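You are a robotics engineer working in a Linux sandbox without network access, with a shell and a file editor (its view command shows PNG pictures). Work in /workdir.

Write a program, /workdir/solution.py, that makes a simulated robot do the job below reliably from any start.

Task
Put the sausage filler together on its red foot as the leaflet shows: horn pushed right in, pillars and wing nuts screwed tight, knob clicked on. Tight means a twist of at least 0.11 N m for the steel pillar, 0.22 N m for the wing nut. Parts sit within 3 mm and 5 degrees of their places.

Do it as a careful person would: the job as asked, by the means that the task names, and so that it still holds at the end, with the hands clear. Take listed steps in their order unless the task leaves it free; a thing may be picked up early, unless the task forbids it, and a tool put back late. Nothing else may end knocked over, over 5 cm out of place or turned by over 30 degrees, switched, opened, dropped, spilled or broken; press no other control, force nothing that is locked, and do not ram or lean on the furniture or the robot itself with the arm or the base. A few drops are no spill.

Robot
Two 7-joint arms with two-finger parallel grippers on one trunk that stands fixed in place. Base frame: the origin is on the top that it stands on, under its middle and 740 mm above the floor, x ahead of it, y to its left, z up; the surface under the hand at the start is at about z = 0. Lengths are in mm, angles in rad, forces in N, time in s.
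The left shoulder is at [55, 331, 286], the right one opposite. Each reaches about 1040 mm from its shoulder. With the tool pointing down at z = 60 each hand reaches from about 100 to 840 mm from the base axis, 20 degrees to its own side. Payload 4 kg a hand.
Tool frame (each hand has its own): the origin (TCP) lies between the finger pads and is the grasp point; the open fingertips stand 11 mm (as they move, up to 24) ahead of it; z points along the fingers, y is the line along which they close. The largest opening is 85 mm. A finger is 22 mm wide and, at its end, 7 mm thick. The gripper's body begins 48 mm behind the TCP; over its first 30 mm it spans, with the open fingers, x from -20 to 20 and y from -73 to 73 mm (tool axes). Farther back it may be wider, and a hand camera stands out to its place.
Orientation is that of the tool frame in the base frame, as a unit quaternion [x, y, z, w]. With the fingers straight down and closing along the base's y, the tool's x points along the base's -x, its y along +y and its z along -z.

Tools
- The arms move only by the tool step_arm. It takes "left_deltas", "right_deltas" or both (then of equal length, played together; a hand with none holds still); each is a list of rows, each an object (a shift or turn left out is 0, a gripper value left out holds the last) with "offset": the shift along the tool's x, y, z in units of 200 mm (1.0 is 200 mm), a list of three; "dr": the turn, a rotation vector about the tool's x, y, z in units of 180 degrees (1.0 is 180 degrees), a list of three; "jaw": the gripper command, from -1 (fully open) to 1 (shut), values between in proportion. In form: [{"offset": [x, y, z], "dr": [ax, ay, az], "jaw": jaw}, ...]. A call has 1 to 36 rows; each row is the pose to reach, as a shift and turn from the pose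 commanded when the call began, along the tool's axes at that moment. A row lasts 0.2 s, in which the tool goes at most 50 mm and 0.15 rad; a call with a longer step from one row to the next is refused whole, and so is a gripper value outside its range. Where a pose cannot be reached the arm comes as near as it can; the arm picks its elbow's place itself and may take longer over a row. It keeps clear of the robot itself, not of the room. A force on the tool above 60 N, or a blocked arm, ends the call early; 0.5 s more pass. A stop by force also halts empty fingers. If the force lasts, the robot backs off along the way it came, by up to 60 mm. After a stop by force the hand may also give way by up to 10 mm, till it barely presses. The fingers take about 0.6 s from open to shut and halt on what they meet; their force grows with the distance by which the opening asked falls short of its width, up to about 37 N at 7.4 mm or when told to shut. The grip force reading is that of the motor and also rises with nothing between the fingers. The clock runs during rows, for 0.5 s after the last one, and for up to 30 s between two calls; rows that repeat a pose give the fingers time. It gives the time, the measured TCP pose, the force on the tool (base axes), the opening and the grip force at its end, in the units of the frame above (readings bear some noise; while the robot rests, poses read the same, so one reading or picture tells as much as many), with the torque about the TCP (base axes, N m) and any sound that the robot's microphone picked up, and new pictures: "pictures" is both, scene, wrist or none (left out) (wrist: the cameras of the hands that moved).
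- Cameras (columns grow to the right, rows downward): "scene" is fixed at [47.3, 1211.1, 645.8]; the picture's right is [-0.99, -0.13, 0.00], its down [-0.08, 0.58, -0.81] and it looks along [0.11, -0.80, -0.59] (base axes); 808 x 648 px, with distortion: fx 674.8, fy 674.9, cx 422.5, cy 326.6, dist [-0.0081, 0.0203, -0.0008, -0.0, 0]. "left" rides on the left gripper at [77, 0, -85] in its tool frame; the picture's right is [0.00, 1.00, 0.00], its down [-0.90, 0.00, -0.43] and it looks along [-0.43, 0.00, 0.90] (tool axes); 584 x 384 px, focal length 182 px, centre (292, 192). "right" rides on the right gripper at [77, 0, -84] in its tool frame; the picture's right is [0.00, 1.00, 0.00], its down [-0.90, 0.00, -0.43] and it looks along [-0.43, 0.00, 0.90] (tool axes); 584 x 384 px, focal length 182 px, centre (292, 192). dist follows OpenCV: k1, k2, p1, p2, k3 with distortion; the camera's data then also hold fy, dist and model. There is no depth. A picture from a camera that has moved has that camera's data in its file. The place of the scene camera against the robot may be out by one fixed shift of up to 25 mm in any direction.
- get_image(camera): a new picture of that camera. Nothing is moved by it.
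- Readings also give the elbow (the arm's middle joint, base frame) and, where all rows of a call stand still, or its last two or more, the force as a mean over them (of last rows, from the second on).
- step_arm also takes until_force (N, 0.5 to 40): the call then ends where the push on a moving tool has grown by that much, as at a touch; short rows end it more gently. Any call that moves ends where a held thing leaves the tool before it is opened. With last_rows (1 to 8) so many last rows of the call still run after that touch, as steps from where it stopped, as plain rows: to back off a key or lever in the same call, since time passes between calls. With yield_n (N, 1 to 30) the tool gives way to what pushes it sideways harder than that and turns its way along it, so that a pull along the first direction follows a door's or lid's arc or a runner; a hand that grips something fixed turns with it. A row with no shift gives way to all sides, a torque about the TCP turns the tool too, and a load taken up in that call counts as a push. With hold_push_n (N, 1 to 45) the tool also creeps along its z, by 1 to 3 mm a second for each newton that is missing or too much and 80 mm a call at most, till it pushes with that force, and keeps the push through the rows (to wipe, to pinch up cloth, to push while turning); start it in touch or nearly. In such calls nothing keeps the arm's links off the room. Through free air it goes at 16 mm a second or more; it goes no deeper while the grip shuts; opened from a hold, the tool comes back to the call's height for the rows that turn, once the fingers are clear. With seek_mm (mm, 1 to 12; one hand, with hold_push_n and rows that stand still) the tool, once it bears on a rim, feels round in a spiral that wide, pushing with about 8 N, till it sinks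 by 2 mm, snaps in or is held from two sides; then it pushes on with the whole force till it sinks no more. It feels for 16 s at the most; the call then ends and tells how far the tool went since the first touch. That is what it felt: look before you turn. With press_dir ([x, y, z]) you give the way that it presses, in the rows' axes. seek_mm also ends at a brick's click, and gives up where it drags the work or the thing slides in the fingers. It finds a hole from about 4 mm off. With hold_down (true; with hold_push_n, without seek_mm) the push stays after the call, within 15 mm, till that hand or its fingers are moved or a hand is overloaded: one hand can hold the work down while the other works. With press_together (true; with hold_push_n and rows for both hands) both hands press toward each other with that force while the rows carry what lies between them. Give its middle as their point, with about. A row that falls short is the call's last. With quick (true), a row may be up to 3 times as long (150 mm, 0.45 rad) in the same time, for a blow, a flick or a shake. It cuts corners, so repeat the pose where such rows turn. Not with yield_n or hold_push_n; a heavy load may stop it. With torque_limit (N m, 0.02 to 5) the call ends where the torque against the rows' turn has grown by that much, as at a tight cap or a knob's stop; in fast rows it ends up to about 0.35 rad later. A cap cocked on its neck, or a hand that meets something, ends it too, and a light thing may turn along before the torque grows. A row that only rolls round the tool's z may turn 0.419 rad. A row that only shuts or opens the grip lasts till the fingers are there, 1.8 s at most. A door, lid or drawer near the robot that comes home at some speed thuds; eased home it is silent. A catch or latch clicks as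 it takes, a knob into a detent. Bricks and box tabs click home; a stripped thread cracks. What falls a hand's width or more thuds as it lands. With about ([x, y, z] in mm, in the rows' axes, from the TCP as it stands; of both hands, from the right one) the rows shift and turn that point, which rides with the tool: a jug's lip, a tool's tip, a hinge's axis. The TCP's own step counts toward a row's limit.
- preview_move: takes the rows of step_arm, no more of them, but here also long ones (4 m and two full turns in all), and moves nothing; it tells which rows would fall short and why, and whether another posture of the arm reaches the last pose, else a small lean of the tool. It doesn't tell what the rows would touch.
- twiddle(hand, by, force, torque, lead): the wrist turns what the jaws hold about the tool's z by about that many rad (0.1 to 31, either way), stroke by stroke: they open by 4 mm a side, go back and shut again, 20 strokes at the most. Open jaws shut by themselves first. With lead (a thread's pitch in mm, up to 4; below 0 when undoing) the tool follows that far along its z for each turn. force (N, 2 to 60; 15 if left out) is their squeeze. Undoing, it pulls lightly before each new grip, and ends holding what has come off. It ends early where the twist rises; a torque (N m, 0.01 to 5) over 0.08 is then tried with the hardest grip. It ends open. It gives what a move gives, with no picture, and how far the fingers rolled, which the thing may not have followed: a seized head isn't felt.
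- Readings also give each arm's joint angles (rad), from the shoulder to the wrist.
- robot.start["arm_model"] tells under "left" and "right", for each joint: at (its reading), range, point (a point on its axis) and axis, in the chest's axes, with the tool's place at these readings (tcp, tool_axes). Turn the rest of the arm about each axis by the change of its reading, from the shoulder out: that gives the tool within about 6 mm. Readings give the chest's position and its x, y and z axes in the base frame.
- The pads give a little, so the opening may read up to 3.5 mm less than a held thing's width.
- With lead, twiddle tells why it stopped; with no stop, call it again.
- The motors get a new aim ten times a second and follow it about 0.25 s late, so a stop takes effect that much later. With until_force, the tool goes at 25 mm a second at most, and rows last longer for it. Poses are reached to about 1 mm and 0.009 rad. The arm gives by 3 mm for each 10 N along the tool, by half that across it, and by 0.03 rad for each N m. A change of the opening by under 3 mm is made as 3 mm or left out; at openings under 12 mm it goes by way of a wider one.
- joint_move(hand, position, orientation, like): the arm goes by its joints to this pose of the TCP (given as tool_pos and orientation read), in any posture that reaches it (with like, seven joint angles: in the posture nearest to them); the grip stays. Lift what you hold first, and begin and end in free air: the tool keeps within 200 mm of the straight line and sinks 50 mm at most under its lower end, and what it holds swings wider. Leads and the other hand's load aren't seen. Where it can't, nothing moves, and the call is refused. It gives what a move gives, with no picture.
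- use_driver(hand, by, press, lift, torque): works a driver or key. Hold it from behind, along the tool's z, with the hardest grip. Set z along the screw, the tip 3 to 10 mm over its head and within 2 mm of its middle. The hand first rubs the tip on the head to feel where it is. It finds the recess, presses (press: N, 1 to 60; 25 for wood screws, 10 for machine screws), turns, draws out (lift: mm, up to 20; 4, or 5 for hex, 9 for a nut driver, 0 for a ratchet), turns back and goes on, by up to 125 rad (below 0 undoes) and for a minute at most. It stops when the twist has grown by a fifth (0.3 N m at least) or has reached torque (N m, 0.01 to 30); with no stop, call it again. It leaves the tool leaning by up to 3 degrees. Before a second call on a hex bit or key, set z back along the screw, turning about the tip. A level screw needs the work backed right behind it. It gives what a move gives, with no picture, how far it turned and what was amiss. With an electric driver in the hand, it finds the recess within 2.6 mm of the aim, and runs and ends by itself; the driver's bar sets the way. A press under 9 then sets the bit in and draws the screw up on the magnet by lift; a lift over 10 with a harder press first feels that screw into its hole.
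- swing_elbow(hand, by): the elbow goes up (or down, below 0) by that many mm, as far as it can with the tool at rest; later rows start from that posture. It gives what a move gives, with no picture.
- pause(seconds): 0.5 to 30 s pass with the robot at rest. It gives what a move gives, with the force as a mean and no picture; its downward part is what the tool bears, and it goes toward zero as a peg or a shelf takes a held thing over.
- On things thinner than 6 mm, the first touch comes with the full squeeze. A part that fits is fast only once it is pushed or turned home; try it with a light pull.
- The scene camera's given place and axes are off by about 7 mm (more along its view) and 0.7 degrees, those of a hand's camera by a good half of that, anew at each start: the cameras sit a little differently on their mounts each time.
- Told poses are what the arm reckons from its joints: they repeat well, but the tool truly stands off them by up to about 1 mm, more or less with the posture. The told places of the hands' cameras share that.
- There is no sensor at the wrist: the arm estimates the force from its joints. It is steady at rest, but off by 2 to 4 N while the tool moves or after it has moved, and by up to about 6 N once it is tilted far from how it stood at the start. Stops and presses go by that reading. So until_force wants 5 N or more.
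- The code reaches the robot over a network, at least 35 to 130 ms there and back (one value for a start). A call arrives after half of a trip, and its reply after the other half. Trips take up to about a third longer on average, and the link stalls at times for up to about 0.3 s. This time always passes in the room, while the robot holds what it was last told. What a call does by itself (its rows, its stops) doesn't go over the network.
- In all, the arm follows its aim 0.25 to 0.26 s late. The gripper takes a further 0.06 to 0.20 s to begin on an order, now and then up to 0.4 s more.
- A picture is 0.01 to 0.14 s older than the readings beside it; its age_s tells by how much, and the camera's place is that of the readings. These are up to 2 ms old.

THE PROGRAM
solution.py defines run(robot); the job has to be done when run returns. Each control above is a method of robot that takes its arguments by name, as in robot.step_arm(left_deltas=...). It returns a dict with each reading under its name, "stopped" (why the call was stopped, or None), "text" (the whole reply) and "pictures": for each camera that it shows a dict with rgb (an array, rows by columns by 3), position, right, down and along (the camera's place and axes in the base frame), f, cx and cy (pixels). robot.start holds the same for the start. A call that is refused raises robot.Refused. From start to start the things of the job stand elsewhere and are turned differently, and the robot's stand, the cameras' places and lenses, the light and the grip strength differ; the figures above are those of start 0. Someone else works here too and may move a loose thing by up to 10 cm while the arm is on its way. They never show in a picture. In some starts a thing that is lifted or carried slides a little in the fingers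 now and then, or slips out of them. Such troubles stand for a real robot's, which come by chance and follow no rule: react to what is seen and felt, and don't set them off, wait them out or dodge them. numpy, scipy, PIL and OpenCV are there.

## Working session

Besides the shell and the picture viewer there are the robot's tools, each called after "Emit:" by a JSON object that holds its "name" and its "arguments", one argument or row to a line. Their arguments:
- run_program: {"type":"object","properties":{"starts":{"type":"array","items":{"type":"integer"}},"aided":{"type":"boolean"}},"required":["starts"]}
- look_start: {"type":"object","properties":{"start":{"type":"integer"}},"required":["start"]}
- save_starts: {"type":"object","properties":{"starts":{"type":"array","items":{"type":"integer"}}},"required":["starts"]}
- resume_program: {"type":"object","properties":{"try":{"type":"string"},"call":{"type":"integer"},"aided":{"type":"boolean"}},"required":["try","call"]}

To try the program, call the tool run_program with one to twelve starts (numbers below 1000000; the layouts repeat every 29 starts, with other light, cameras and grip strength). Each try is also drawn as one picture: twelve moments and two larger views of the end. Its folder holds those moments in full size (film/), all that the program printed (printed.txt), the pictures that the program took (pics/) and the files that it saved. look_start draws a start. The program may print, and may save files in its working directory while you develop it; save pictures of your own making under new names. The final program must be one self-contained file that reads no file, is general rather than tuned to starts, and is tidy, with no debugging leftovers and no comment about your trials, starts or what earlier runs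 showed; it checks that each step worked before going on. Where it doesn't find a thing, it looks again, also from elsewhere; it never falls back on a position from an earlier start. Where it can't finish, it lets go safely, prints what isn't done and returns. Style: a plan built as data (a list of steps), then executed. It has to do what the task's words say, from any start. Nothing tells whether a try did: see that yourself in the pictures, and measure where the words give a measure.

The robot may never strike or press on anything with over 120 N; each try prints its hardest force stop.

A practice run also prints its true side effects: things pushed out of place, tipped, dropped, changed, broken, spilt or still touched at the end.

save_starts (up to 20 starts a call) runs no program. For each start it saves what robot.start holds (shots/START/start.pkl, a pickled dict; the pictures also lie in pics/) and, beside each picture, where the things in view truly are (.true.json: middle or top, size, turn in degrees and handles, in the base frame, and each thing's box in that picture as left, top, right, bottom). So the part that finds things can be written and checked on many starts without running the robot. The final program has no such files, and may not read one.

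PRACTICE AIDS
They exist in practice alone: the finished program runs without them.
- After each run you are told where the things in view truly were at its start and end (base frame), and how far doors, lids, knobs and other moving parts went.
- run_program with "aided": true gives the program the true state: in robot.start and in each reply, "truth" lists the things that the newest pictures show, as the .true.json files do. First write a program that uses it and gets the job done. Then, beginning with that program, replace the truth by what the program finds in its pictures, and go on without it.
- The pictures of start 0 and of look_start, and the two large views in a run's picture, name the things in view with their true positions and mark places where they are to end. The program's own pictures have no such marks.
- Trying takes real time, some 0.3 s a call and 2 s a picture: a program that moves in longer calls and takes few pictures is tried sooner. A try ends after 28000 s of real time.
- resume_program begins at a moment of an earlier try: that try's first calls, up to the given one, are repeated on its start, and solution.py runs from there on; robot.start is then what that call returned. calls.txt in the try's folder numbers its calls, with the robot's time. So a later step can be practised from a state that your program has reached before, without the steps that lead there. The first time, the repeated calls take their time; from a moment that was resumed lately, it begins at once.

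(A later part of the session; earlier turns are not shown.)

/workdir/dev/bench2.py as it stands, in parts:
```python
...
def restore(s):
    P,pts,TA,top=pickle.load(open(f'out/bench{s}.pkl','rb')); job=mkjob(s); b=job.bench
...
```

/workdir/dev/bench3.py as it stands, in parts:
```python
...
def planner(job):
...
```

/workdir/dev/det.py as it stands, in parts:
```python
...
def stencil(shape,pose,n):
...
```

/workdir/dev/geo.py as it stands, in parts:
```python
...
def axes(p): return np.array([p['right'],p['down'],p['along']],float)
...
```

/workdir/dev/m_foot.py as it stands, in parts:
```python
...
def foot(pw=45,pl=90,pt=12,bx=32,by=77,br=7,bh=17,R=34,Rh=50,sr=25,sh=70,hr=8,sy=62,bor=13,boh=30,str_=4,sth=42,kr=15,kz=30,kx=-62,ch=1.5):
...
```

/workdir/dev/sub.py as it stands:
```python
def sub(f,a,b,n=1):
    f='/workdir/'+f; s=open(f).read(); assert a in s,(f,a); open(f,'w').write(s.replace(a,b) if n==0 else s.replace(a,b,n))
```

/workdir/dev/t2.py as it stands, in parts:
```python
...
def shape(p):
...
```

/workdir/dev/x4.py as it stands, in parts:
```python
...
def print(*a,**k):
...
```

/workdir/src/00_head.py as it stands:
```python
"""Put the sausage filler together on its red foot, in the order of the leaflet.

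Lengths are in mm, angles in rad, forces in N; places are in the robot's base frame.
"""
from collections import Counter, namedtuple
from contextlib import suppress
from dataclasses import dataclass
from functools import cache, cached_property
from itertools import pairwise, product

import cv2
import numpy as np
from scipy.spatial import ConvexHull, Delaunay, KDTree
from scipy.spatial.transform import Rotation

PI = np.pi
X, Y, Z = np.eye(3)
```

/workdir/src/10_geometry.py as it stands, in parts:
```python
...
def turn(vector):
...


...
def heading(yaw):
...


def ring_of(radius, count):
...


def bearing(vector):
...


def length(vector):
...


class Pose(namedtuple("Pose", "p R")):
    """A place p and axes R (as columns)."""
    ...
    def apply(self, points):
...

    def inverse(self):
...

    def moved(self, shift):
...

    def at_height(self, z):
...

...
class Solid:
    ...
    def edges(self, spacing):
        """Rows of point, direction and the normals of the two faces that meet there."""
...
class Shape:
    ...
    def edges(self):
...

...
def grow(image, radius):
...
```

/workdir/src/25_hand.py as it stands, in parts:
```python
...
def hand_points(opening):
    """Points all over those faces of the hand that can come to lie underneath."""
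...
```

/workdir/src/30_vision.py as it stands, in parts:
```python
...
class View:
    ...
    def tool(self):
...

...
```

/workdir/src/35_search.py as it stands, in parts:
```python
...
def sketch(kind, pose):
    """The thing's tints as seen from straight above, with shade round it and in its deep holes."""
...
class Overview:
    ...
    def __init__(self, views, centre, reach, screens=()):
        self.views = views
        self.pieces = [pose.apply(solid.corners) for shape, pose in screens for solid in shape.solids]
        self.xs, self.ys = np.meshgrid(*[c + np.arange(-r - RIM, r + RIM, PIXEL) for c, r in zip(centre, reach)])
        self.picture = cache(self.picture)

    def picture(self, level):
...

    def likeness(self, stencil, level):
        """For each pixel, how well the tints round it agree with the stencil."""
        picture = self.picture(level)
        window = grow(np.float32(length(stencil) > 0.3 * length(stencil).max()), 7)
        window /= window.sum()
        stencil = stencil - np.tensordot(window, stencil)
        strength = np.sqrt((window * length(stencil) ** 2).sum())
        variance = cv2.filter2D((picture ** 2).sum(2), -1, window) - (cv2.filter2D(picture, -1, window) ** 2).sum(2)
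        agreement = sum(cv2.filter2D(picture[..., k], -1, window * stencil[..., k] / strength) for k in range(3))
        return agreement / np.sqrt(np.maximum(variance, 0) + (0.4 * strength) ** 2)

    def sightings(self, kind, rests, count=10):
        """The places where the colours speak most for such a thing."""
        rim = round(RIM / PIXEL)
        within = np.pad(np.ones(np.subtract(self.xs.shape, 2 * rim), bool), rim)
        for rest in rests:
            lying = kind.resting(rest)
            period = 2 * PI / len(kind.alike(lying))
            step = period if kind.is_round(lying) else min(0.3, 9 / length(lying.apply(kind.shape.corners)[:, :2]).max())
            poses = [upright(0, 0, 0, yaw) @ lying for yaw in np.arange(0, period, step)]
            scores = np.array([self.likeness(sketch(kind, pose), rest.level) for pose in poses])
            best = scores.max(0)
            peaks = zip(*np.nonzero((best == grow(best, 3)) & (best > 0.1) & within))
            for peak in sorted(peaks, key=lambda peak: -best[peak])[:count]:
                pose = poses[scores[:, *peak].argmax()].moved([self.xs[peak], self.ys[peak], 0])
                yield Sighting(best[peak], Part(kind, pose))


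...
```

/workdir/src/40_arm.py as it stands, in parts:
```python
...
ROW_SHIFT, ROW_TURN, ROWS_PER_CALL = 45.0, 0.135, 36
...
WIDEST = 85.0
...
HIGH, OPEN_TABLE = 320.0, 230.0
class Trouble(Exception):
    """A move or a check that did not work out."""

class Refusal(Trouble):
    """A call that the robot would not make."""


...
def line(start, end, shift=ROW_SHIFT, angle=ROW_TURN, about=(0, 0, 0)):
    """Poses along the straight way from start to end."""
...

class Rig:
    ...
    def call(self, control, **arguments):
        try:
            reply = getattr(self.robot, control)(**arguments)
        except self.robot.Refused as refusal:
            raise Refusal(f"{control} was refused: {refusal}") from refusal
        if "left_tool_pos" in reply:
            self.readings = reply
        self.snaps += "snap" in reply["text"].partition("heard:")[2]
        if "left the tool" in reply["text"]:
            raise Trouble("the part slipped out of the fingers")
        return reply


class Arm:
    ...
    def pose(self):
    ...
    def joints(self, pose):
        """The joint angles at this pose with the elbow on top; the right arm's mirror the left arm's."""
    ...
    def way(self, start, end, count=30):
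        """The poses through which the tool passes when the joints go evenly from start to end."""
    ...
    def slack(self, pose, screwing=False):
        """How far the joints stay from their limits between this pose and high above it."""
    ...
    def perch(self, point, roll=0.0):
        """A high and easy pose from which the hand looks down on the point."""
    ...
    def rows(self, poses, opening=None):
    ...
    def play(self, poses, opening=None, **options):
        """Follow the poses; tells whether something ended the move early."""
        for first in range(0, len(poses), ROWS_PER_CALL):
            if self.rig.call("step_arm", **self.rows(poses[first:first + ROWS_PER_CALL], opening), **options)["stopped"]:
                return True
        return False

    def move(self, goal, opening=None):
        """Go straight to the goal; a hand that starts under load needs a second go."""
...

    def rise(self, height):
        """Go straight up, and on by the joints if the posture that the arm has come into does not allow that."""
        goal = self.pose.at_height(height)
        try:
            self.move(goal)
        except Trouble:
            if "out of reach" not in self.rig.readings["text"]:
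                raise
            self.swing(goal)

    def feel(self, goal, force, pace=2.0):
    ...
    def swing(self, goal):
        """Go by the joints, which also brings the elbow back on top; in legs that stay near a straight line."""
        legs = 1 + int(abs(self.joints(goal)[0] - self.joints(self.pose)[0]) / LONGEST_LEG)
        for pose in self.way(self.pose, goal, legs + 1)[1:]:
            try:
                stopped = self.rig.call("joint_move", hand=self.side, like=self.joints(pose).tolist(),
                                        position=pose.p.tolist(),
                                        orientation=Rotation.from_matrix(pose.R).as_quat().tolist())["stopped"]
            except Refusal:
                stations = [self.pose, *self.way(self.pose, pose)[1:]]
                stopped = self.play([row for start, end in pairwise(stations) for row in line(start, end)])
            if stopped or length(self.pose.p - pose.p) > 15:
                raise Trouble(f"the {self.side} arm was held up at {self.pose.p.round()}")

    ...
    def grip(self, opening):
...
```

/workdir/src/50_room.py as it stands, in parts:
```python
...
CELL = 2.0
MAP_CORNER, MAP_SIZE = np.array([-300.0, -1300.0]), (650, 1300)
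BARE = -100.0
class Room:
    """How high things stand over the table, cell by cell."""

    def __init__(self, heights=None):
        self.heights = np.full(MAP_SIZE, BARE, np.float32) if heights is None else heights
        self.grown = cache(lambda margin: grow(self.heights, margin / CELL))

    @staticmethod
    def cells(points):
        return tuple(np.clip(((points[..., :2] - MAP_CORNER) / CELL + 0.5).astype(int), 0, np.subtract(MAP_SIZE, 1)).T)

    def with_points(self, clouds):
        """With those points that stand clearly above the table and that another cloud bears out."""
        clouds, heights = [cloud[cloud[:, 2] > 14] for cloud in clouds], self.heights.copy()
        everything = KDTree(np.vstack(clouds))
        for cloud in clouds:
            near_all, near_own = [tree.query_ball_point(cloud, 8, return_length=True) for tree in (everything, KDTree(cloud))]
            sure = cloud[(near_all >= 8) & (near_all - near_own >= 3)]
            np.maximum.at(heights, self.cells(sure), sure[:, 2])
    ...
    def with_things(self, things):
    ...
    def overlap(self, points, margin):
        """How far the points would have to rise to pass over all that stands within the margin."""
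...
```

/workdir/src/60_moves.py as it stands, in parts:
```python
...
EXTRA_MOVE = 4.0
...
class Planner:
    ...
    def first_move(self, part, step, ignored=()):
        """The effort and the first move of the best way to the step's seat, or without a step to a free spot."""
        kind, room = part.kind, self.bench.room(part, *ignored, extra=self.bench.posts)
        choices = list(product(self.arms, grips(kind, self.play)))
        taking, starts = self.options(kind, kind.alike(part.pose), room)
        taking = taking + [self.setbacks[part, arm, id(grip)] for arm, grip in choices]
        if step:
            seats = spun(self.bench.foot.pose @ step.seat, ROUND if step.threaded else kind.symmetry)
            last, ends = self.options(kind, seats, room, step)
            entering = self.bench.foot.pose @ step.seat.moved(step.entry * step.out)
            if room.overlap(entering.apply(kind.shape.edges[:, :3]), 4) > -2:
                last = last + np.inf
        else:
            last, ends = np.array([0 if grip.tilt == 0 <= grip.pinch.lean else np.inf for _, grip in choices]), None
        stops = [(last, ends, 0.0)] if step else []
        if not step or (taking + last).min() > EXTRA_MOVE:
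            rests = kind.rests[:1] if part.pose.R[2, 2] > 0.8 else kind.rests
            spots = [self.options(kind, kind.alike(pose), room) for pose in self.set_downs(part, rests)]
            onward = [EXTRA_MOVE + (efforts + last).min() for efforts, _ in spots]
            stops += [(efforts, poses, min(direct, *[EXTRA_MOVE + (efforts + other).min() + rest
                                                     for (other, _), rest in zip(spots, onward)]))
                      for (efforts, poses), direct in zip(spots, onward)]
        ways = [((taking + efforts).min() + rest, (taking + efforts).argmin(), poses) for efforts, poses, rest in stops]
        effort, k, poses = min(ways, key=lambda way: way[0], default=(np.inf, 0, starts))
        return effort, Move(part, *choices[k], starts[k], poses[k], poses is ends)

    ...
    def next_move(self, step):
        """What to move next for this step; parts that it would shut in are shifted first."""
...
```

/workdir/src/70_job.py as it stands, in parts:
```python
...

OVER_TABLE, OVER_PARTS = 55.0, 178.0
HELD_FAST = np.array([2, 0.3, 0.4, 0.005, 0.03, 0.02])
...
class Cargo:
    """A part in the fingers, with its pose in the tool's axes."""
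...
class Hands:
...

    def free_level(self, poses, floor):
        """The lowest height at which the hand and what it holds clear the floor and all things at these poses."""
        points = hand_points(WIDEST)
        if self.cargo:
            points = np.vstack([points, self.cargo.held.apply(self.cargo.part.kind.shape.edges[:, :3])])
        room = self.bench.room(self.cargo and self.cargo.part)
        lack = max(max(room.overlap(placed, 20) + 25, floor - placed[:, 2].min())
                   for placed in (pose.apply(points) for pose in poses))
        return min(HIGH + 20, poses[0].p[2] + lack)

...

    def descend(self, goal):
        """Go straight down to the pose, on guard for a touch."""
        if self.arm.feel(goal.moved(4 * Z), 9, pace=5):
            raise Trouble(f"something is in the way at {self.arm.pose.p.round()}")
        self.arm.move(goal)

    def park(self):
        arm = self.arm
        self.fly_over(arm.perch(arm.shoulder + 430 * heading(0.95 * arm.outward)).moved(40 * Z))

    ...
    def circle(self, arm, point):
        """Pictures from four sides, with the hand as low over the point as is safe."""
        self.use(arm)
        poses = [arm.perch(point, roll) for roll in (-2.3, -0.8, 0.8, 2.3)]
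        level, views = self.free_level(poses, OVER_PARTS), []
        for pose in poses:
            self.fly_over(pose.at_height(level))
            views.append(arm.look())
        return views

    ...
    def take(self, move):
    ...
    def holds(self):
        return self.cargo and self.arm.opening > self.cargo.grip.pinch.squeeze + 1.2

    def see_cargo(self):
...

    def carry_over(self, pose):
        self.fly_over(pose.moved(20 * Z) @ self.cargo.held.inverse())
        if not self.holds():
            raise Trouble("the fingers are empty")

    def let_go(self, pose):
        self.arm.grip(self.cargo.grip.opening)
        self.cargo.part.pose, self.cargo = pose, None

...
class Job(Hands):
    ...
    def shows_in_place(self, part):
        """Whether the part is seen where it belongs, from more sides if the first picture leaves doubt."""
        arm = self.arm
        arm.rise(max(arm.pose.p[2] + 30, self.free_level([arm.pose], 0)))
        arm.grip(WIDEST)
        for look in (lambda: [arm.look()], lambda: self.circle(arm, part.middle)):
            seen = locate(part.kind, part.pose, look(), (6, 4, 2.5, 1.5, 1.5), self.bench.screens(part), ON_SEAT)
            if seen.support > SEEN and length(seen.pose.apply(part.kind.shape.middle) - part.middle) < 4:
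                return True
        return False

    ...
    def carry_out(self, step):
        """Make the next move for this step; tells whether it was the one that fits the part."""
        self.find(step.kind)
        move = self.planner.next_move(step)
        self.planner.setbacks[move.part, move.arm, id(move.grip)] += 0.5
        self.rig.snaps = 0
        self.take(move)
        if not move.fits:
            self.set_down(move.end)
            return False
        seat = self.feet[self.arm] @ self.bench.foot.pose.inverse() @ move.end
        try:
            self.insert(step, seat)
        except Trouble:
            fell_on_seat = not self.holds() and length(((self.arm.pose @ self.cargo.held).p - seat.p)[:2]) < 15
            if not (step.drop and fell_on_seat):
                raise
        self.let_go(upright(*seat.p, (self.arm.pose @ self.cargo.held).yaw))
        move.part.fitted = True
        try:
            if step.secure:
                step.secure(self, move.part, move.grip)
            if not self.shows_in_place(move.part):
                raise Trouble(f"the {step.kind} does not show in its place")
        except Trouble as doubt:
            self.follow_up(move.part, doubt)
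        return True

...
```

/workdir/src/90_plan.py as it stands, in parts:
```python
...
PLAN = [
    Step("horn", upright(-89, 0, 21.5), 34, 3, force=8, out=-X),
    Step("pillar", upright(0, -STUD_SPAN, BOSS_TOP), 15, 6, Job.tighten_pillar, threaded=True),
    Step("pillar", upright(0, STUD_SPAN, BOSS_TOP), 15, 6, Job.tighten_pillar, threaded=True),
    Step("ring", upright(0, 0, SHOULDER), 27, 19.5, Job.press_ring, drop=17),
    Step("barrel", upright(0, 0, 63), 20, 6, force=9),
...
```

```bash
cd /workdir; cat > dev/p.py <<'EOF'
from sub import sub
sub('src/40_arm.py','''class Refusal(Trouble):
    """A call that the robot would not make."""
''','''class Hindrance(Trouble):
    """A move that the arm would not or could not make."""
''')
sub('src/40_arm.py','raise Refusal(f"{control}','raise Hindrance(f"{control}')
sub('src/40_arm.py','except Refusal:','except Hindrance:')
sub('src/40_arm.py','''            if self.rig.call("step_arm", **self.rows(poses[first:first + ROWS_PER_CALL], opening), **options)["stopped"]:
                return True
''','''            some = poses[first:first + ROWS_PER_CALL]
            reply = self.rig.call("step_arm", **self.rows(some, opening), **options)
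            if reply["stopped"]:
                return True
            if "out of reach" in reply["text"] and length(self.pose.p - some[-1].p) > 6:
                raise Hindrance(f"the {self.side} arm does not reach {some[-1].p.round()}")
''')
sub('src/40_arm.py','''        except Trouble:
            if "out of reach" not in self.rig.readings["text"]:
                raise
            self.swing(goal)
''','''        except Hindrance:
            self.swing(goal)
''')
sub('src/70_job.py','''arm.perch(arm.shoulder + 430 * heading(0.95 * arm.outward)).moved(40 * Z)''','''arm.perch(arm.shoulder + 570 * heading(1.2 * arm.outward)).moved(40 * Z)''')
sub('src/70_job.py','''        return self.cargo and self.arm.opening > self.cargo.grip.pinch.squeeze + 1.2
''','''        pinch = self.cargo and self.cargo.grip.pinch
        return pinch and self.arm.opening > max(pinch.squeeze + 1.2, pinch.width / 2)
''')
sub('src/70_job.py','''        self.take(move)
        if not move.fits:''','''        try:
            self.take(move)
        except Hindrance:
            self.planner.setbacks[move.part, move.arm] += EXTRA_MOVE / 2
            raise
        if not move.fits:''')
sub('src/60_moves.py','[self.setbacks[part, arm, id(grip)] for arm, grip in choices]','[self.setbacks[part, arm] + self.setbacks[part, arm, id(grip)] for arm, grip in choices]')
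# no reference cycles
sub('src/50_room.py','''        self.heights = np.full(MAP_SIZE, BARE, np.float32) if heights is None else heights
        self.grown = cache(lambda margin: grow(self.heights, margin / CELL))
''','''        self.heights = heights = np.full(MAP_SIZE, BARE, np.float32) if heights is None else heights
        self.grown = cache(lambda margin: grow(heights, margin / CELL))
''')
sub('src/35_search.py','        self.picture = cache(self.picture)\n','')
sub('src/35_search.py','''    def likeness(self, stencil, level):
        """For each pixel, how well the tints round it agree with the stencil."""
        picture = self.picture(level)
''','''    @staticmethod
    def likeness(picture, stencil):
        """For each pixel, how well the tints round it agree with the stencil."""
''')
sub('src/35_search.py','''            scores = np.array([self.likeness(sketch(kind, pose), rest.level) for pose in poses])
''','''            picture = self.picture(rest.level)
            scores = np.array([self.likeness(picture, sketch(kind, pose)) for pose in poses], np.float32)
''')
# carrying low
s=open('/workdir/src/70_job.py').read()
a=s.index('    def free_level(self'); b=s.index('    def descend(self')
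s=s[:a]+'''    def gauge(self, *extra):
        """A function that tells how high the tool has to be to clear all things along some poses."""
        cargo = self.cargo
        room, points = self.bench.room(cargo and cargo.part, extra=extra), hand_points(cargo.grip.opening if cargo else WIDEST)
        if cargo:
            points = np.vstack([points, cargo.held.apply(cargo.part.kind.shape.edges[:, :3])])

        def level(poses, floor=0.0, margin=20):
            lack = max(max(room.overlap(placed, margin) + margin + 5, floor - placed[:, 2].min())
                       for placed in (pose.apply(points) for pose in poses))
            return min(HIGH + 20, poses[0].p[2] + lack)
        return level

    def flight_level(self, goal, gauge):
        """With a part the hand flies as low as is free, empty it stays above all loose parts."""
        ends = [pose.at_height(150 if self.cargo else 250) for pose in (self.arm.pose, goal)]
        return gauge(self.arm.way(*ends), OVER_TABLE if self.cargo else OVER_PARTS)

    def fly_over(self, goal):
        """Go to the pose, or as low over it as is free."""
        arm, level = self.arm, self.flight_level(goal, self.gauge())
        start = min(level + arm.sag, HIGH + 20)
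        if arm.pose.p[2] < start - 5:
            arm.rise(start)
        if not self.cargo and arm.opening < WIDEST - 2:
            arm.grip(WIDEST)
        arm.swing(goal.at_height(max(level, goal.p[2])))

'''+s[b:]
a=s.index('    def carry_over(self'); b=s.index('    def let_go(self')
s=s[:a]+'''    def lowest_way(self, goal):
        """A place near the goal to which the part can fly low, and the height of the last stretch from there."""
        arm, gauge, close_gauge = self.arm, self.gauge(), self.gauge(*self.bench.posts)
        ways = [(self.flight_level(goal, gauge), goal, None)]
        for shift in ring_of(70, 12) + ring_of(110, 12) + ring_of(160, 16):
            stage = goal.moved(shift)
            first = self.flight_level(stage, gauge)
            last = max(goal.p[2], close_gauge(line(stage, goal, 10), OVER_TABLE, 12))
            if min(arm.slack(stage.at_height(first)), arm.slack(stage.at_height(last))) > 0.05:
                ways.append((first, stage, last))

        def exposure(way):
            first, stage, last = way
            flight = length((stage.p - arm.pose.p)[:2]) + 150
            if last is None:
                return max(first, goal.p[2]) * flight
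            return first * flight + last * length(stage.p - goal.p) + 40 * 150
        return min(ways, key=exposure)

    def carry_over(self, pose):
        goal = pose.moved(20 * Z) @ self.cargo.held.inverse()
        first, stage, last = self.lowest_way(goal)
        self.fly_over(stage.at_height(first) if last else goal)
        if last:
            self.arm.rise(max(last, first))
            self.arm.move(goal.at_height(max(last, first)))
        if not self.holds():
            raise Trouble("the fingers are empty")

'''+s[b:]
open('/workdir/src/70_job.py','w').write(s)
sub('src/70_job.py','OVER_TABLE, OVER_PARTS = 55.0, 178.0','OVER_TABLE, OVER_PARTS = 30.0, 178.0')
sub('src/70_job.py','self.free_level(poses, OVER_PARTS), []','self.gauge()(poses, OVER_PARTS), []')
sub('src/70_job.py','self.free_level([arm.pose], 0)','self.gauge()([arm.pose])')
EOF
python3 dev/p.py; cat dev/bench2.py | head -30
cat > dev/bench4.py <<'EOF'
from bench3 import *
# carrying heights (of the part's underside) in a dry run
def setpose(arm,pose):
    r=arm.rig.readings=dict(arm.rig.readings); r[arm.side+'_tool_pos']=pose.p; r[arm.side+'_orientation']=Rotation.from_matrix(pose.R).as_quat(); r[arm.side+'_joint angles']=arm.joints(pose)
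if __name__=='__main__':
  for s in STARTS[int(sys.argv[1]):int(sys.argv[2]):int(sys.argv[3])]:
    job,TA,top=restore(s); pl=planner(job); out=[]; tt=0
    for st in PLAN:
        for _ in range(5):
            m=pl.next_move(st); job.arm=m.arm; setpose(m.arm,m.start@m.grip.tool); job.cargo=Cargo(m.part,m.grip,m.grip.tool.inverse())
            end=m.end.moved(st.entry*(job.bench.foot.pose.R@st.out)) if m.fits else m.end
            goal=end.moved(20*Z)@m.grip.tool; z0=(m.end@m.grip.tool).p[2]-m.end.apply(m.part.kind.shape.corners)[:,2].min()
            t0=time.time(); first,stage,last=job.lowest_way(goal); tt=max(tt,time.time()-t0)
            direct=max(goal.p[2],job.flight_level(goal,job.gauge()))
            out.append(f"{'' if m.fits else '~'}{m.part.kind.name[:4]} {direct-z0:.0f}"+(f">{first-z0:.0f}/{last-z0:.0f}r{length(stage.p-goal.p):.0f}" if last else ''))
            job.cargo=None; m.part.pose=m.end; m.part.fitted=m.fits
            if m.fits: break
    print(s%29,'; '.join(out),f't={tt:.1f}',flush=True)
EOF
cd dev; timeout 560 python3 bench4.py 0 28 3
```

```text
# offline: planner on cached benches
from bench1 import *
def restore(s):
    P,pts,TA,top=pickle.load(open(f'out/bench{s}.pkl','rb')); job=mkjob(s); b=job.bench
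    for part,(n,p) in zip(b.parts,P): part.pose,part.lost=Pose(*p),False
    b.others=Room().with_points(pts).without([p.thing for p in b.known()],20).without(b.posts,45); b.kit_area=Delaunay(np.vstack([p.pose.apply(p.kind.shape.corners)[:,:2] for p in b.known()])); return job,TA,top
def mapimg(job,top):
    H=job.bench.room().heights; xs,ys=(-50,700),(-800,1050)
    h=H[int((xs[0]+300)/2):int((xs[1]+300)/2),int((ys[0]+1300)/2):int((ys[1]+1300)/2)][::-1,::-1]
    O=job.bench.others.heights[int((xs[0]+300)/2):int((xs[1]+300)/2),int((ys[0]+1300)/2):int((ys[1]+1300)/2)][::-1,::-1]
    im=top.copy(); col=cv2.applyColorMap(np.clip(O,0,255).astype(np.uint8),cv2.COLORMAP_JET); im[O>0]=(0.3*im+0.7*col)[O>0]
    c=int((1050-job.bench.foot.pose.p[1])/2); c=np.clip(c,290,925-290); return im[:,c-290:c+290]
if __name__=='__main__':
    ims=[mapimg(*restore(int(s))[::2]) for s in sys.argv[1:]]
    cv2.imwrite('out/a.png',np.vstack([np.hstack(ims[k:k+2]) for k in range(0,len(ims),2)]))
0 horn 182>105/62r110; pill 99>41/92r160; pill 80>41/65r70; ~ring 221>169/55r160; ring 199>41/102r110; barr 202>87/103r110; pist 200>65/191r110; cros 234>91/234r110; nut 231>58/202r160; nut 202>30/202r110; buff 234>135/234r70; knob 234>33/234r160 t=0.6
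3 ~horn 180>182/30r70; horn 191>119/149r160; pill 99>41/92r160; pill 80>41/65r70; ~ring 202>117/73r160; ring 199>39/102r110; barr 201>96/118r110; pist 201>61/191r110; cros 234>46/234r160; nut 230>50/202r110; nut 202>41/202r110; buff 234>89/234r110; knob 234>30/234r160 t=0.6
6 ~barr 119>30/52r110; ~horn 179>184/81r160; horn 157>98/92r160; pill 100>41/72r70; pill 80>41/65r70; ring 199>111/102r110; barr 199>60/191r110; pist 199>39/191r110; cros 234; ~nut 225>225/124r160; nut 202>30/202r110; ~nut 186; nut 230>96/202r160; buff 234>90/234r110; knob 234>94/234r110 t=0.6
9 ~cros 34; horn 102; pill 99>56/72r70; pill 80>41/65r70; ring 199>39/188r160; barr 199>54/124r110; pist 181>30/181r110; cros 234>91/234r160; ~nut 219>200/30r160; nut 202>82/202r70; ~nut 232>232/168r110; nut 218>38/202r110; buff 234>30/234r160; knob 234>30/234r160 t=0.6
12 ~barr 100>74/55r160; horn 182>103/62r110; pill 100>42/72r110; pill 80>41/65r70; ring 199>30/102r160; barr 198>30/103r110; pist 199>63/191r110; cros 234>94/234r160; nut 202>125/202r110; ~nut 254>128/30r160; nut 231>114/202r110; buff 234>126/234r160; knob 234>30/234r160 t=0.6
15 horn 184>182/62r160; pill 114; pill 80>41/65r70; ~ring 192>48/31r160; ring 199>30/167r160; barr 199>54/103r110; pist 200>48/191r110; cros 234>91/234r110; nut 231>134/202r110; nut 202>30/202r110; buff 234>33/234r160; knob 234>30/234r160 t=0.6
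18 ~horn 185>186/78r70; horn 98; pill 99>55/92r160; pill 80>41/65r70; ring 199>51/191r160; barr 199>31/103r160; pist 201>55/191r110; cros 234>33/234r160; nut 224>49/202r160; nut 202>104/202r110; buff 234>30/234r160; knob 234>30/234r160 t=0.7
21 ~ring 140>99/31r70; horn 186>186/120r110; pill 99>41/72r70; pill 80>41/65r70; ring 199>34/102r110; barr 200>32/103r160; pist 199>58/191r110; cros 234>116/234r110; nut 202>62/202r110; ~nut 62>43/34r160; nut 202>30/202r110; buff 234>126/234r110; knob 234>30/234r160 t=0.6
24 ~barr 30; ~pill 46; horn 83; pill 185>100/92r160; pill 80>41/65r70; ring 178>67/102r160; barr 198>30/103r160; pist 198>39/181r110; cros 247; nut 232>117/202r110; nut 231>166/202r70; buff 234>126/234r160; knob 234>30/234r160 t=0.7
27 ~buff 48; horn 179>162/80r160; pill 112>55/92r160; pill 80>41/65r70; ring 199>72/102r110; barr 178>98/103r70; pist 181>73/181r110; cros 234>43/234r160; nut 220>40/202r110; nut 202>30/202r110; buff 234>123/234r110; knob 234>32/234r160 t=0.6
```

```bash
cd /workdir; grep -h "deltas': 2[34]" runs/051_start92/spy.txt runs/046_start61/spy.txt runs/046_start88/spy.txt | grep -v until_force | sed -e 's/F=.*q=/q=/' | cut -c1-140 | awk 'NR%6<2' | head -24; grep -h -B1 "deltas': 29" runs/051_start92/spy.txt | grep "q=\|REFU" | sed -e "s/F=.*q=/q=/; s/'like'.*'orientation[^}]*}/}/" | cut -c1-170 | head -20
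```

```text
153 342.9 step_arm {'right_deltas': 23, 'hold_push_n': 8} p=[309.9, -291.3, 141.5] q=0.55,0.16,0.48,2.35,-0.14,0.66,-1.14 
551 1376.7 step_arm {'right_deltas': 24} p=[310.3, -291.8, 207.7] q=0.14,0.00,0.00,2.21,-0.01,0.92,1.85 
554 1384.0 step_arm {'right_deltas': 24, 'torque_limit': 0.45} p=[309.8, -291.4, 208.1] q=0.15,0.00,0.01,2.21,0.00,0.93,-1.30 
566 1426.6 step_arm {'right_deltas': 24} p=[310.1, -291.5, 205.4] q=0.09,0.01,-0.06,2.22,-0.00,0.91,1.84 
569 1434.6 step_arm {'right_deltas': 24, 'torque_limit': 0.45} p=[310.1, -291.7, 206.3] q=0.12,0.01,-0.03,2.21,0.00,0.92,-1.31 
581 1472.3 step_arm {'right_deltas': 24} p=[310.6, -291.9, 204.1] q=0.05,0.02,-0.09,2.21,0.01,0.92,1.83 
584 1480.5 step_arm {'right_deltas': 24, 'torque_limit': 0.45} p=[309.8, -292.1, 204.2] q=0.09,0.01,-0.05,2.22,0.00,0.91,-1.31 
659 1600.2 step_arm {'right_deltas': 24, 'torque_limit': 0.45} p=[310.1, -167.9, 208.8] q=0.65,0.10,0.09,2.10,-0.01,0.94,-1.72 
661 1607.1 step_arm {'right_deltas': 24} p=[309.6, -168.0, 207.6] q=0.45,0.11,-0.13,2.10,0.02,0.93,1.38 
674 1647.1 step_arm {'right_deltas': 24, 'torque_limit': 0.45} p=[310.0, -168.1, 206.6] q=0.64,0.11,0.09,2.10,-0.02,0.93,-1.71 
676 1654.0 step_arm {'right_deltas': 24} p=[309.9, -167.6, 206.2] q=0.35,0.12,-0.24,2.09,0.03,0.93,1.37 
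689 1692.3 step_arm {'right_deltas': 24, 'torque_limit': 0.45} p=[310.2, -167.8, 204.5] q=0.59,0.12,0.03,2.10,-0.01,0.93,-1.73 
691 1699.6 step_arm {'right_deltas': 24} p=[310.4, -167.4, 204.2] q=0.29,0.13,-0.31,2.09,0.04,0.93,1.35 
246 615.9 step_arm {'left_deltas': 23, 'hold_push_n': 8} p=[310.4, 432.2, 140.9] q=-0.88,0.23,-0.57,2.29,0.21,0.67,2.63 
418 1024.4 step_arm {'left_deltas': 23, 'hold_push_n': 8} p=[310.4, 309.0, 209.0] q=0.04,0.01,-0.04,2.21,0.00,0.94,1.09 
432 1063.5 step_arm {'left_deltas': 24} p=[311.1, 307.6, 207.6] q=0.03,0.00,-0.05,2.21,0.00,0.92,-2.06 
435 1071.0 step_arm {'left_deltas': 24, 'torque_limit': 0.45} p=[310.8, 308.1, 206.9] q=0.01,0.00,-0.07,2.22,0.00,0.92,1.08 
447 1107.6 step_arm {'left_deltas': 24} p=[310.9, 308.5, 205.2] q=0.04,0.01,-0.04,2.22,-0.01,0.92,-2.05 
450 1115.0 step_arm {'left_deltas': 24, 'torque_limit': 0.45} p=[310.5, 308.1, 205.1] q=0.02,0.01,-0.06,2.22,0.00,0.91,1.09 
462 1154.3 step_arm {'left_deltas': 24} p=[311.3, 307.9, 203.4] q=0.05,0.01,-0.04,2.22,0.00,0.91,-2.06 
492 1183.6 step_arm {'left_deltas': 24} p=[310.7, 307.9, 203.1] q=0.04,0.01,-0.03,2.23,-0.00,0.90,-2.07 
540 1276.5 step_arm {'left_deltas': 24, 'torque_limit': 0.45} p=[310.5, 432.4, 208.4] q=-0.32,0.04,0.08,2.17,-0.01,0.93,1.56 
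542 1283.0 step_arm {'left_deltas': 24} p=[310.6, 432.4, 207.2] q=-0.20,0.04,0.20,2.18,-0.01,0.92,-1.57 
555 1321.7 step_arm {'left_deltas': 24, 'torque_limit': 0.45} p=[310.7, 432.1, 206.4] q=-0.30,0.04,0.10,2.17,-0.01,0.92,1.57 
231 joint_move REFUSED it found no way there; nothing moved {'like': [1.38, 0.81, 0.0, 0.77, 0.04, 1.45, -0.21], 'position': [198.0, -309.3, 263.69]}
232 646.8 step_arm {'left_deltas': 29} p=[199.2, -310.5, 228.3] q=1.30,0.83,-0.20,0.86,0.19,1.35,-0.34 left hand out of reach, approached as far as the arm can: row 12 (r
236 joint_move REFUSED it found no way there; nothing moved {'like': [1.37, 0.81, 0.0, 0.77, 0.04, 1.44, -0.26], 'position': [199.2, -310.4, 263.41]}
237 654.0 step_arm {'left_deltas': 29} p=[198.3, -310.7, 249.7] q=1.31,0.83,-0.19,0.81,0.19,1.41,-0.36 left hand out of reach, approached as far as the arm can: row 21 (r
251 joint_move REFUSED it found no way there; nothing moved {'like': [1.4, 0.83, 0.0, 0.77, 0.05, 1.43, 2.79], 'position': [186.28, -319.69, 257.59]}
252 707.5 step_arm {'left_deltas': 29} p=[195.7, -313.5, 257.0] q=1.21,0.87,-0.52,0.77,0.46,1.47,2.58 left hand out of reach, approached as far as the arm can: row 29 (ro
275 joint_move REFUSED it found no way there; nothing moved {'like': [1.38, 0.84, 0.0, 0.73, 0.01, 1.43, -0.07], 'position': [190.11, -326.25, 256.94]}
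276 770.3 step_arm {'left_deltas': 29} p=[202.8, -318.8, 257.1] q=1.27,0.85,-0.25,0.75,0.21,1.44,-0.16 left hand out of reach, approached as far as the arm can: row 29 (r
298 joint_move REFUSED it found no way there; nothing moved {'like': [1.4, 0.83, 0.0, 0.77, 0.05, 1.43, 2.79], 'position': [186.35, -319.85, 257.45]}
299 831.7 step_arm {'left_deltas': 29} p=[194.1, -317.4, 259.5] q=1.22,0.87,-0.52,0.75,0.46,1.48,2.60 left hand out of reach, approached as far as the arm can: row 29 (ro
321 joint_move REFUSED it found no way there; nothing moved {'like': [1.38, 0.84, 0.0, 0.73, 0.01, 1.43, -0.07], 'position': [189.86, -326.22, 256.87]}
322 893.1 step_arm {'left_deltas': 29} p=[201.8, -322.0, 257.7] q=1.28,0.85,-0.25,0.73,0.21,1.44,-0.16 left hand out of reach, approached as far as the arm can: row 29 (r
344 joint_move REFUSED it found no way there; nothing moved {'like': [1.4, 0.83, 0.0, 0.76, 0.05, 1.43, 2.79], 'position': [186.48, -319.85, 257.68]}
345 953.7 step_arm {'left_deltas': 29} p=[195.1, -316.0, 258.6] q=1.21,0.87,-0.55,0.76,0.48,1.48,2.58 left hand out of reach, approached as far as the arm can: row 29 (ro
367 joint_move REFUSED it found no way there; nothing moved {'like': [1.38, 0.84, 0.0, 0.73, 0.01, 1.43, -0.07], 'position': [189.8, -326.17, 256.92]}
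368 1016.9 step_arm {'left_deltas': 29} p=[202.3, -321.6, 259.1] q=1.28,0.85,-0.24,0.73,0.20,1.45,-0.15 left hand out of reach, approached as far as the arm can: row 29 (
390 joint_move REFUSED it found no way there; nothing moved {'like': [1.32, 0.8, 0.0, 0.84, -0.13, 1.28, -2.61], 'position': [190.78, -343.59, 260.15]}
391 1076.8 step_arm {'left_deltas': 29} p=[198.9, -343.5, 262.1] q=1.32,0.80,0.02,0.83,-0.15,1.29,-2.59 left hand out of reach, approached as far as the arm can: row 29 (
```

```bash
cd /workdir; cat > src/65_airway.py <<'EOF'
# ------------------------------------------------------------------ carrying low

OVER_TABLE = 25.0
MESH, MESH_ANGLE = 12.0, 0.03
CLOSE, ROOMY = 13, 26


class Airway:
    """A mesh of places round an arm's shoulder, for finding the way on which a held part stays lowest."""

    def __init__(self, arm, points, start, goal):
        self.arm, self.points, self.start, self.goal = arm, points, start, goal
        (first, _), (azimuth, radius) = self.polar(start), self.polar(goal)
        steps = (np.sort([first - azimuth, 0]) + (-0.5, 0.5)) // MESH_ANGLE
        self.azimuths, self.radii = azimuth + MESH_ANGLE * np.arange(*steps), np.arange(radius % MESH + 60, 860, MESH)
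        self.nodes = np.array([*product(self.azimuths, self.radii)])
        self.places = np.array([arm.shoulder[:2] + radius * heading(azimuth)[:2] for azimuth, radius in self.nodes])
        self.links = KDTree(self.nodes / (MESH_ANGLE, MESH)).query_pairs(1.5, output_type="ndarray").T

    def polar(self, pose):
        way = pose.p - self.arm.shoulder
        return bearing(way), length(way[:2])

    def swung(self, pose, azimuth, radius):
        """The pose carried round the shoulder and out from it."""
        place = self.arm.shoulder + radius * heading(azimuth)
        return Pose(place, turn((azimuth - self.polar(pose)[0]) * Z) @ pose.R).at_height(pose.p[2])

    def levels(self, pose, room, margin):
        """For each node, how high the tool has to be there."""
        offsets = self.points @ self.swung(pose, 0, 0).R.T
        offsets = offsets[np.argsort(offsets[:, 2])]
        offsets = offsets[np.unique(offsets[:, :2] // 6, axis=0, return_index=True)[1]]
        spokes = [(offsets[:, None] + np.outer(self.radii, X)) @ turn(azimuth * Z).T + self.arm.shoulder
                  for azimuth in self.azimuths]
        floors = np.maximum(room.grown(margin) + 15, OVER_TABLE)
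        return np.concatenate([(floors[Room.cells(spoke)] - offsets[:, 2]).max(1) for spoke in spokes])

    def risks(self, pose, room, area):
        """For each node, how much it counts against a way: the height of a fall, foreign ground, the arm's limits."""
        lowest = (self.points @ pose.R[2]).min()
        azimuth, _ = self.polar(pose)
        slack = [self.arm.slack(self.swung(pose, azimuth, radius).at_height(OVER_TABLE - lowest)) for radius in self.radii]
        strain = 5000 * np.tile(np.maximum(0.1 - np.array(slack), 0), len(self.azimuths))
        return self.levels(pose, room, ROOMY) + lowest + 30 + 100 * (area.find_simplex(self.places) < 0) + strain

    def ways_from(self, pose, levels, risks):
        """The cost of the best way from the pose to each node, and a function that gives the poses along one."""
        a, b = self.links
        costs = (length(self.places[a] - self.places[b]) + abs(levels[a] - levels[b])) * (risks[a] + risks[b])
        totals, previous = dijkstra(csr_array((costs, (a, b)), shape=2 * levels.shape), directed=False,
                                    indices=length(self.places - pose.p[:2]).argmin(), return_predecessors=True)

        def poses_back_from(node):
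            path = [node]
            while previous[path[-1]] >= 0:
                path.append(previous[path[-1]])
            stops = [self.swung(pose, *self.nodes[node]) for node in path[:-1:2]] + [pose]
            heights = [min(levels[path[k:k + 3]].max(), HIGH + 20) for k in range(0, len(path), 2)]
            return [end.at_height(height) for ends, height in zip(pairwise(stops + [pose]), heights) for end in ends]
        return totals, poses_back_from

    def lowest(self, room, posts, area):
        """The way as two stretches of poses, between which the tool turns on the spot."""
        crowded = room.with_things(posts)
        (outward, first), (onward, second) = [
            self.ways_from(pose, self.levels(pose, room, CLOSE), self.risks(pose, crowded, area))
            for pose in (self.start, self.goal)]
        turning = np.max([self.risks(pose, crowded, area) for pose in self.arm.way(self.start, self.goal, 8)], axis=0)
        node = np.argmin(outward + onward + 600 * turning)
        return first(node)[::-1], second(node)
EOF
cat > dev/p.py <<'EOF'
from sub import sub
sub('src/00_head.py','from scipy.spatial import','from scipy.sparse import csr_array\nfrom scipy.sparse.csgraph import dijkstra\nfrom scipy.spatial import')
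s=open('/workdir/src/70_job.py').read()
a=s.index('    def gauge(self'); b=s.index('    def descend(self')
s=s[:a]+'''    def bulk(self):
        """Points on the hand and on what it holds, in the tool's axes."""
        if not self.cargo:
            return hand_points(WIDEST)
        return np.vstack([hand_points(self.cargo.grip.opening), self.cargo.held.apply(self.cargo.part.kind.shape.edges[:, :3])])

    def free_level(self, poses, floor):
        """The lowest height at which the hand and what it holds clear the floor and all things at these poses."""
        room, points = self.bench.room(self.cargo and self.cargo.part), self.bulk()
        lack = max(max(room.overlap(placed, 20) + 25, floor - placed[:, 2].min())
                   for placed in (pose.apply(points) for pose in poses))
        return min(HIGH + 20, poses[0].p[2] + lack)

    def fly_over(self, goal):
        """Go to the pose, or as low over it as is free: with a part low, with an empty hand above all loose parts."""
        arm, (height, floor) = self.arm, (goal.p[2], OVER_TABLE) if self.cargo else (HIGH - 70, OVER_PARTS)
        level = self.free_level(arm.way(arm.pose.at_height(height), goal.at_height(height)), floor)
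        start = min(level + arm.sag, HIGH + 20)
        if arm.pose.p[2] < start - 5:
            arm.rise(start)
        if not self.cargo and arm.opening < WIDEST - 2:
            arm.grip(WIDEST)
        arm.swing(goal.at_height(max(level, goal.p[2])))

'''+s[b:]
a=s.index('    def lowest_way(self'); b=s.index('    def let_go(self')
s=s[:a]+'''    def carry_over(self, pose):
        """Bring the part over this pose by the way on which it would fall least far."""
        arm, bench, goal = self.arm, self.bench, pose.moved(15 * Z) @ self.cargo.held.inverse()
        airway = Airway(arm, self.bulk(), arm.pose, goal)
        first, second = airway.lowest(bench.room(self.cargo.part), bench.posts, bench.kit_area)
        arm.follow([first[0].at_height(max(first[0].p[2], arm.pose.p[2])), *first[1:]])
        self.fly_over(second[0])
        arm.follow([*second[:-1], *[end.at_height(max(second[-1].p[2], goal.p[2])) for end in (second[-2], goal)]])
        if not self.holds():
            raise Trouble("the fingers are empty")

'''+s[b:]
open('/workdir/src/70_job.py','w').write(s)
sub('src/70_job.py','OVER_TABLE, OVER_PARTS = 30.0, 178.0','OVER_PARTS = 178.0')
sub('src/70_job.py','self.gauge()(poses, OVER_PARTS), []','self.free_level(poses, OVER_PARTS), []')
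sub('src/70_job.py','self.gauge()([arm.pose])','self.free_level([arm.pose], 0)')
sub('src/40_arm.py','''    def rise(self''','''    def follow(self, stops):
        """Go straight from each of these poses to the next."""
        legs = [(start, end) for start, end in pairwise([self.pose, *stops]) if not np.allclose(start.p, end.p)]
        if self.play([row for start, end in legs for row in line(start, end)]):
            raise Trouble(f"the {self.side} hand was held up at {self.pose.p.round()}")

    def rise(self''')
sub('src/40_arm.py','''                stations = [self.pose, *self.way(self.pose, pose)[1:]]
                stopped = self.play([row for start, end in pairwise(stations) for row in line(start, end)])
''','''                stopped = self.follow(self.way(self.pose, pose)[1:])
''')
EOF
python3 dev/p.py
cat > dev/bench4.py <<'EOF'
from bench3 import *
from st import mapimg as mi
# carrying heights (of the part's underside) in a dry run
def setpose(arm,pose):
    r=arm.rig.readings=dict(arm.rig.readings); r[arm.side+'_tool_pos']=pose.p; r[arm.side+'_orientation']=Rotation.from_matrix(pose.R).as_quat(); r[arm.side+'_joint angles']=arm.joints(pose)
if __name__=='__main__':
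  ims=[]
  for s in STARTS[int(sys.argv[1]):int(sys.argv[2]):int(sys.argv[3])]:
    job,TA,top=restore(s); pl=planner(job); out=[]; tt=0; b=job.bench
    for st in PLAN:
        for _ in range(5):
            m=pl.next_move(st); arm=job.arm=m.arm; setpose(m.arm,m.start@m.grip.tool); job.cargo=Cargo(m.part,m.grip,m.grip.tool.inverse())
            end=m.end.moved(st.entry*(job.bench.foot.pose.R@st.out)) if m.fits else m.end
            goal=end.moved(15*Z)@m.grip.tool; z0=(m.end@m.grip.tool).p[2]-m.end.apply(m.part.kind.shape.corners)[:,2].min()
            t0=time.time(); A,B=Airway(arm,job.bulk(),arm.pose,goal).lowest(b.room(m.part),b.posts,b.kit_area); tt=max(tt,time.time()-t0)
            setpose(arm,A[-1]); lv=job.free_level(arm.way(A[-1].at_height(B[0].p[2]),B[0]),OVER_TABLE)
            low=lambda P:[(p@job.cargo.held).apply(m.part.kind.shape.corners)[:,2].min() for p in P]
            ln=lambda P:sum(length((p.p-q.p)[:2]) for p,q in pairwise(P))
            sl=min(arm.slack(p) for p in A+B)
            out.append(f"{'' if m.fits else '~'}{m.part.kind.name[:4]} {max(low(A)):.0f},{low([B[0].at_height(lv)])[0]:.0f},{max(low(B)):.0f} L{ln(A):.0f}+{ln(B):.0f}"+(f' SLACK{sl:.2f}' if sl<0.03 else ''))
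            im=mi(job,half=400); y=int(b.foot.pose.p[1])
            for P,c in ((A,(0,255,0)),(B,(255,255,255))): cv2.polylines(im,[np.int32([((y+400-p.p[1])/2,(620-p.p[0])/2) for p in P])],False,c,2)
            cv2.putText(im,m.part.kind.name,(40,40),0,0.6,(255,255,255)); ims.append(cv2.resize(im,None,fx=0.75,fy=0.75,interpolation=cv2.INTER_AREA))
            job.cargo=None; m.part.pose=m.end; m.part.fitted=m.fits
            if m.fits: break
    print(s%29,'; '.join(out),f't={tt:.1f}',flush=True)
  ims=ims[:12]; cv2.imwrite('out/a.png',np.vstack([np.hstack(ims[k:k+4]) for k in range(0,12,4)]))
EOF
cd dev; timeout 560 python3 bench4.py 0 28 6
```

```text
0 horn 36,25,60 L249+169; pill 33,35,52 L228+86; pill 31,41,52 L50+63; ~ring 105,76,36 L600+94; ring 25,41,90 L25+323; barr 48,43,90 L277+117; pist 25,26,168 L0+370; cros 25,28,222 L24+138; nut 25,25,189 L71+456; nut 25,25,189 L174+210; buff 25,25,222 L21+347; knob 25,28,222 L39+232 t=4.5
6 ~barr 25,25,25 L0+132; ~horn 91,84,29 L417+283 SLACK0.03; horn 25,48,84 L50+417; pill 31,35,52 L192+71; pill 31,41,52 L43+57; ring 25,26,90 L0+392; barr 25,25,90 L94+155; pist 25,25,168 L63+185; cros 25,35,222 L45+180; ~nut 31,28,25 L550+20; nut 25,25,189 L0+186; ~nut 31,43,38 L291+414 SLACK-0.01; nut 25,25,189 L0+406; buff 25,25,222 L75+125; knob 25,25,222 L115+266 t=4.5
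12 ~barr 25,30,29 L54+280; horn 88,26,60 L247+54; pill 31,35,52 L214+71; pill 31,41,52 L49+55; ring 25,25,90 L24+251; barr 25,35,90 L124+101; pist 25,25,168 L73+157; cros 25,42,222 L25+253; nut 31,25,189 L382+112; ~nut 31,208,29 L542+181; nut 25,25,189 L64+281; buff 25,25,222 L111+207; knob 25,25,222 L0+358 t=2.9
18 ~horn 66,53,25 L389+12; horn 58,35,60 L263+74; pill 31,35,53 L196+85; pill 31,41,52 L63+58; ring 48,39,90 L323+94; barr 25,27,90 L0+184; pist 25,29,168 L152+178; cros 25,26,222 L33+204; nut 31,41,189 L115+263; nut 91,25,189 L66+177; buff 25,25,222 L82+219; knob 25,25,222 L0+179 t=2.0
24 ~barr 25,25,25 L148+0; ~pill 31,26,25 L84+38; horn 64,74,60 L204+24; pill 25,25,53 L0+394; pill 31,41,53 L76+61; ring 25,25,90 L14+244; barr 25,25,90 L0+197; pist 25,25,168 L0+215; cros 168,249,222 L30+61; nut 107,25,189 L73+409; nut 25,119,189 L0+414 SLACK0.01; buff 25,25,222 L111+203; knob 25,31,222 L87+274 t=2.5
```

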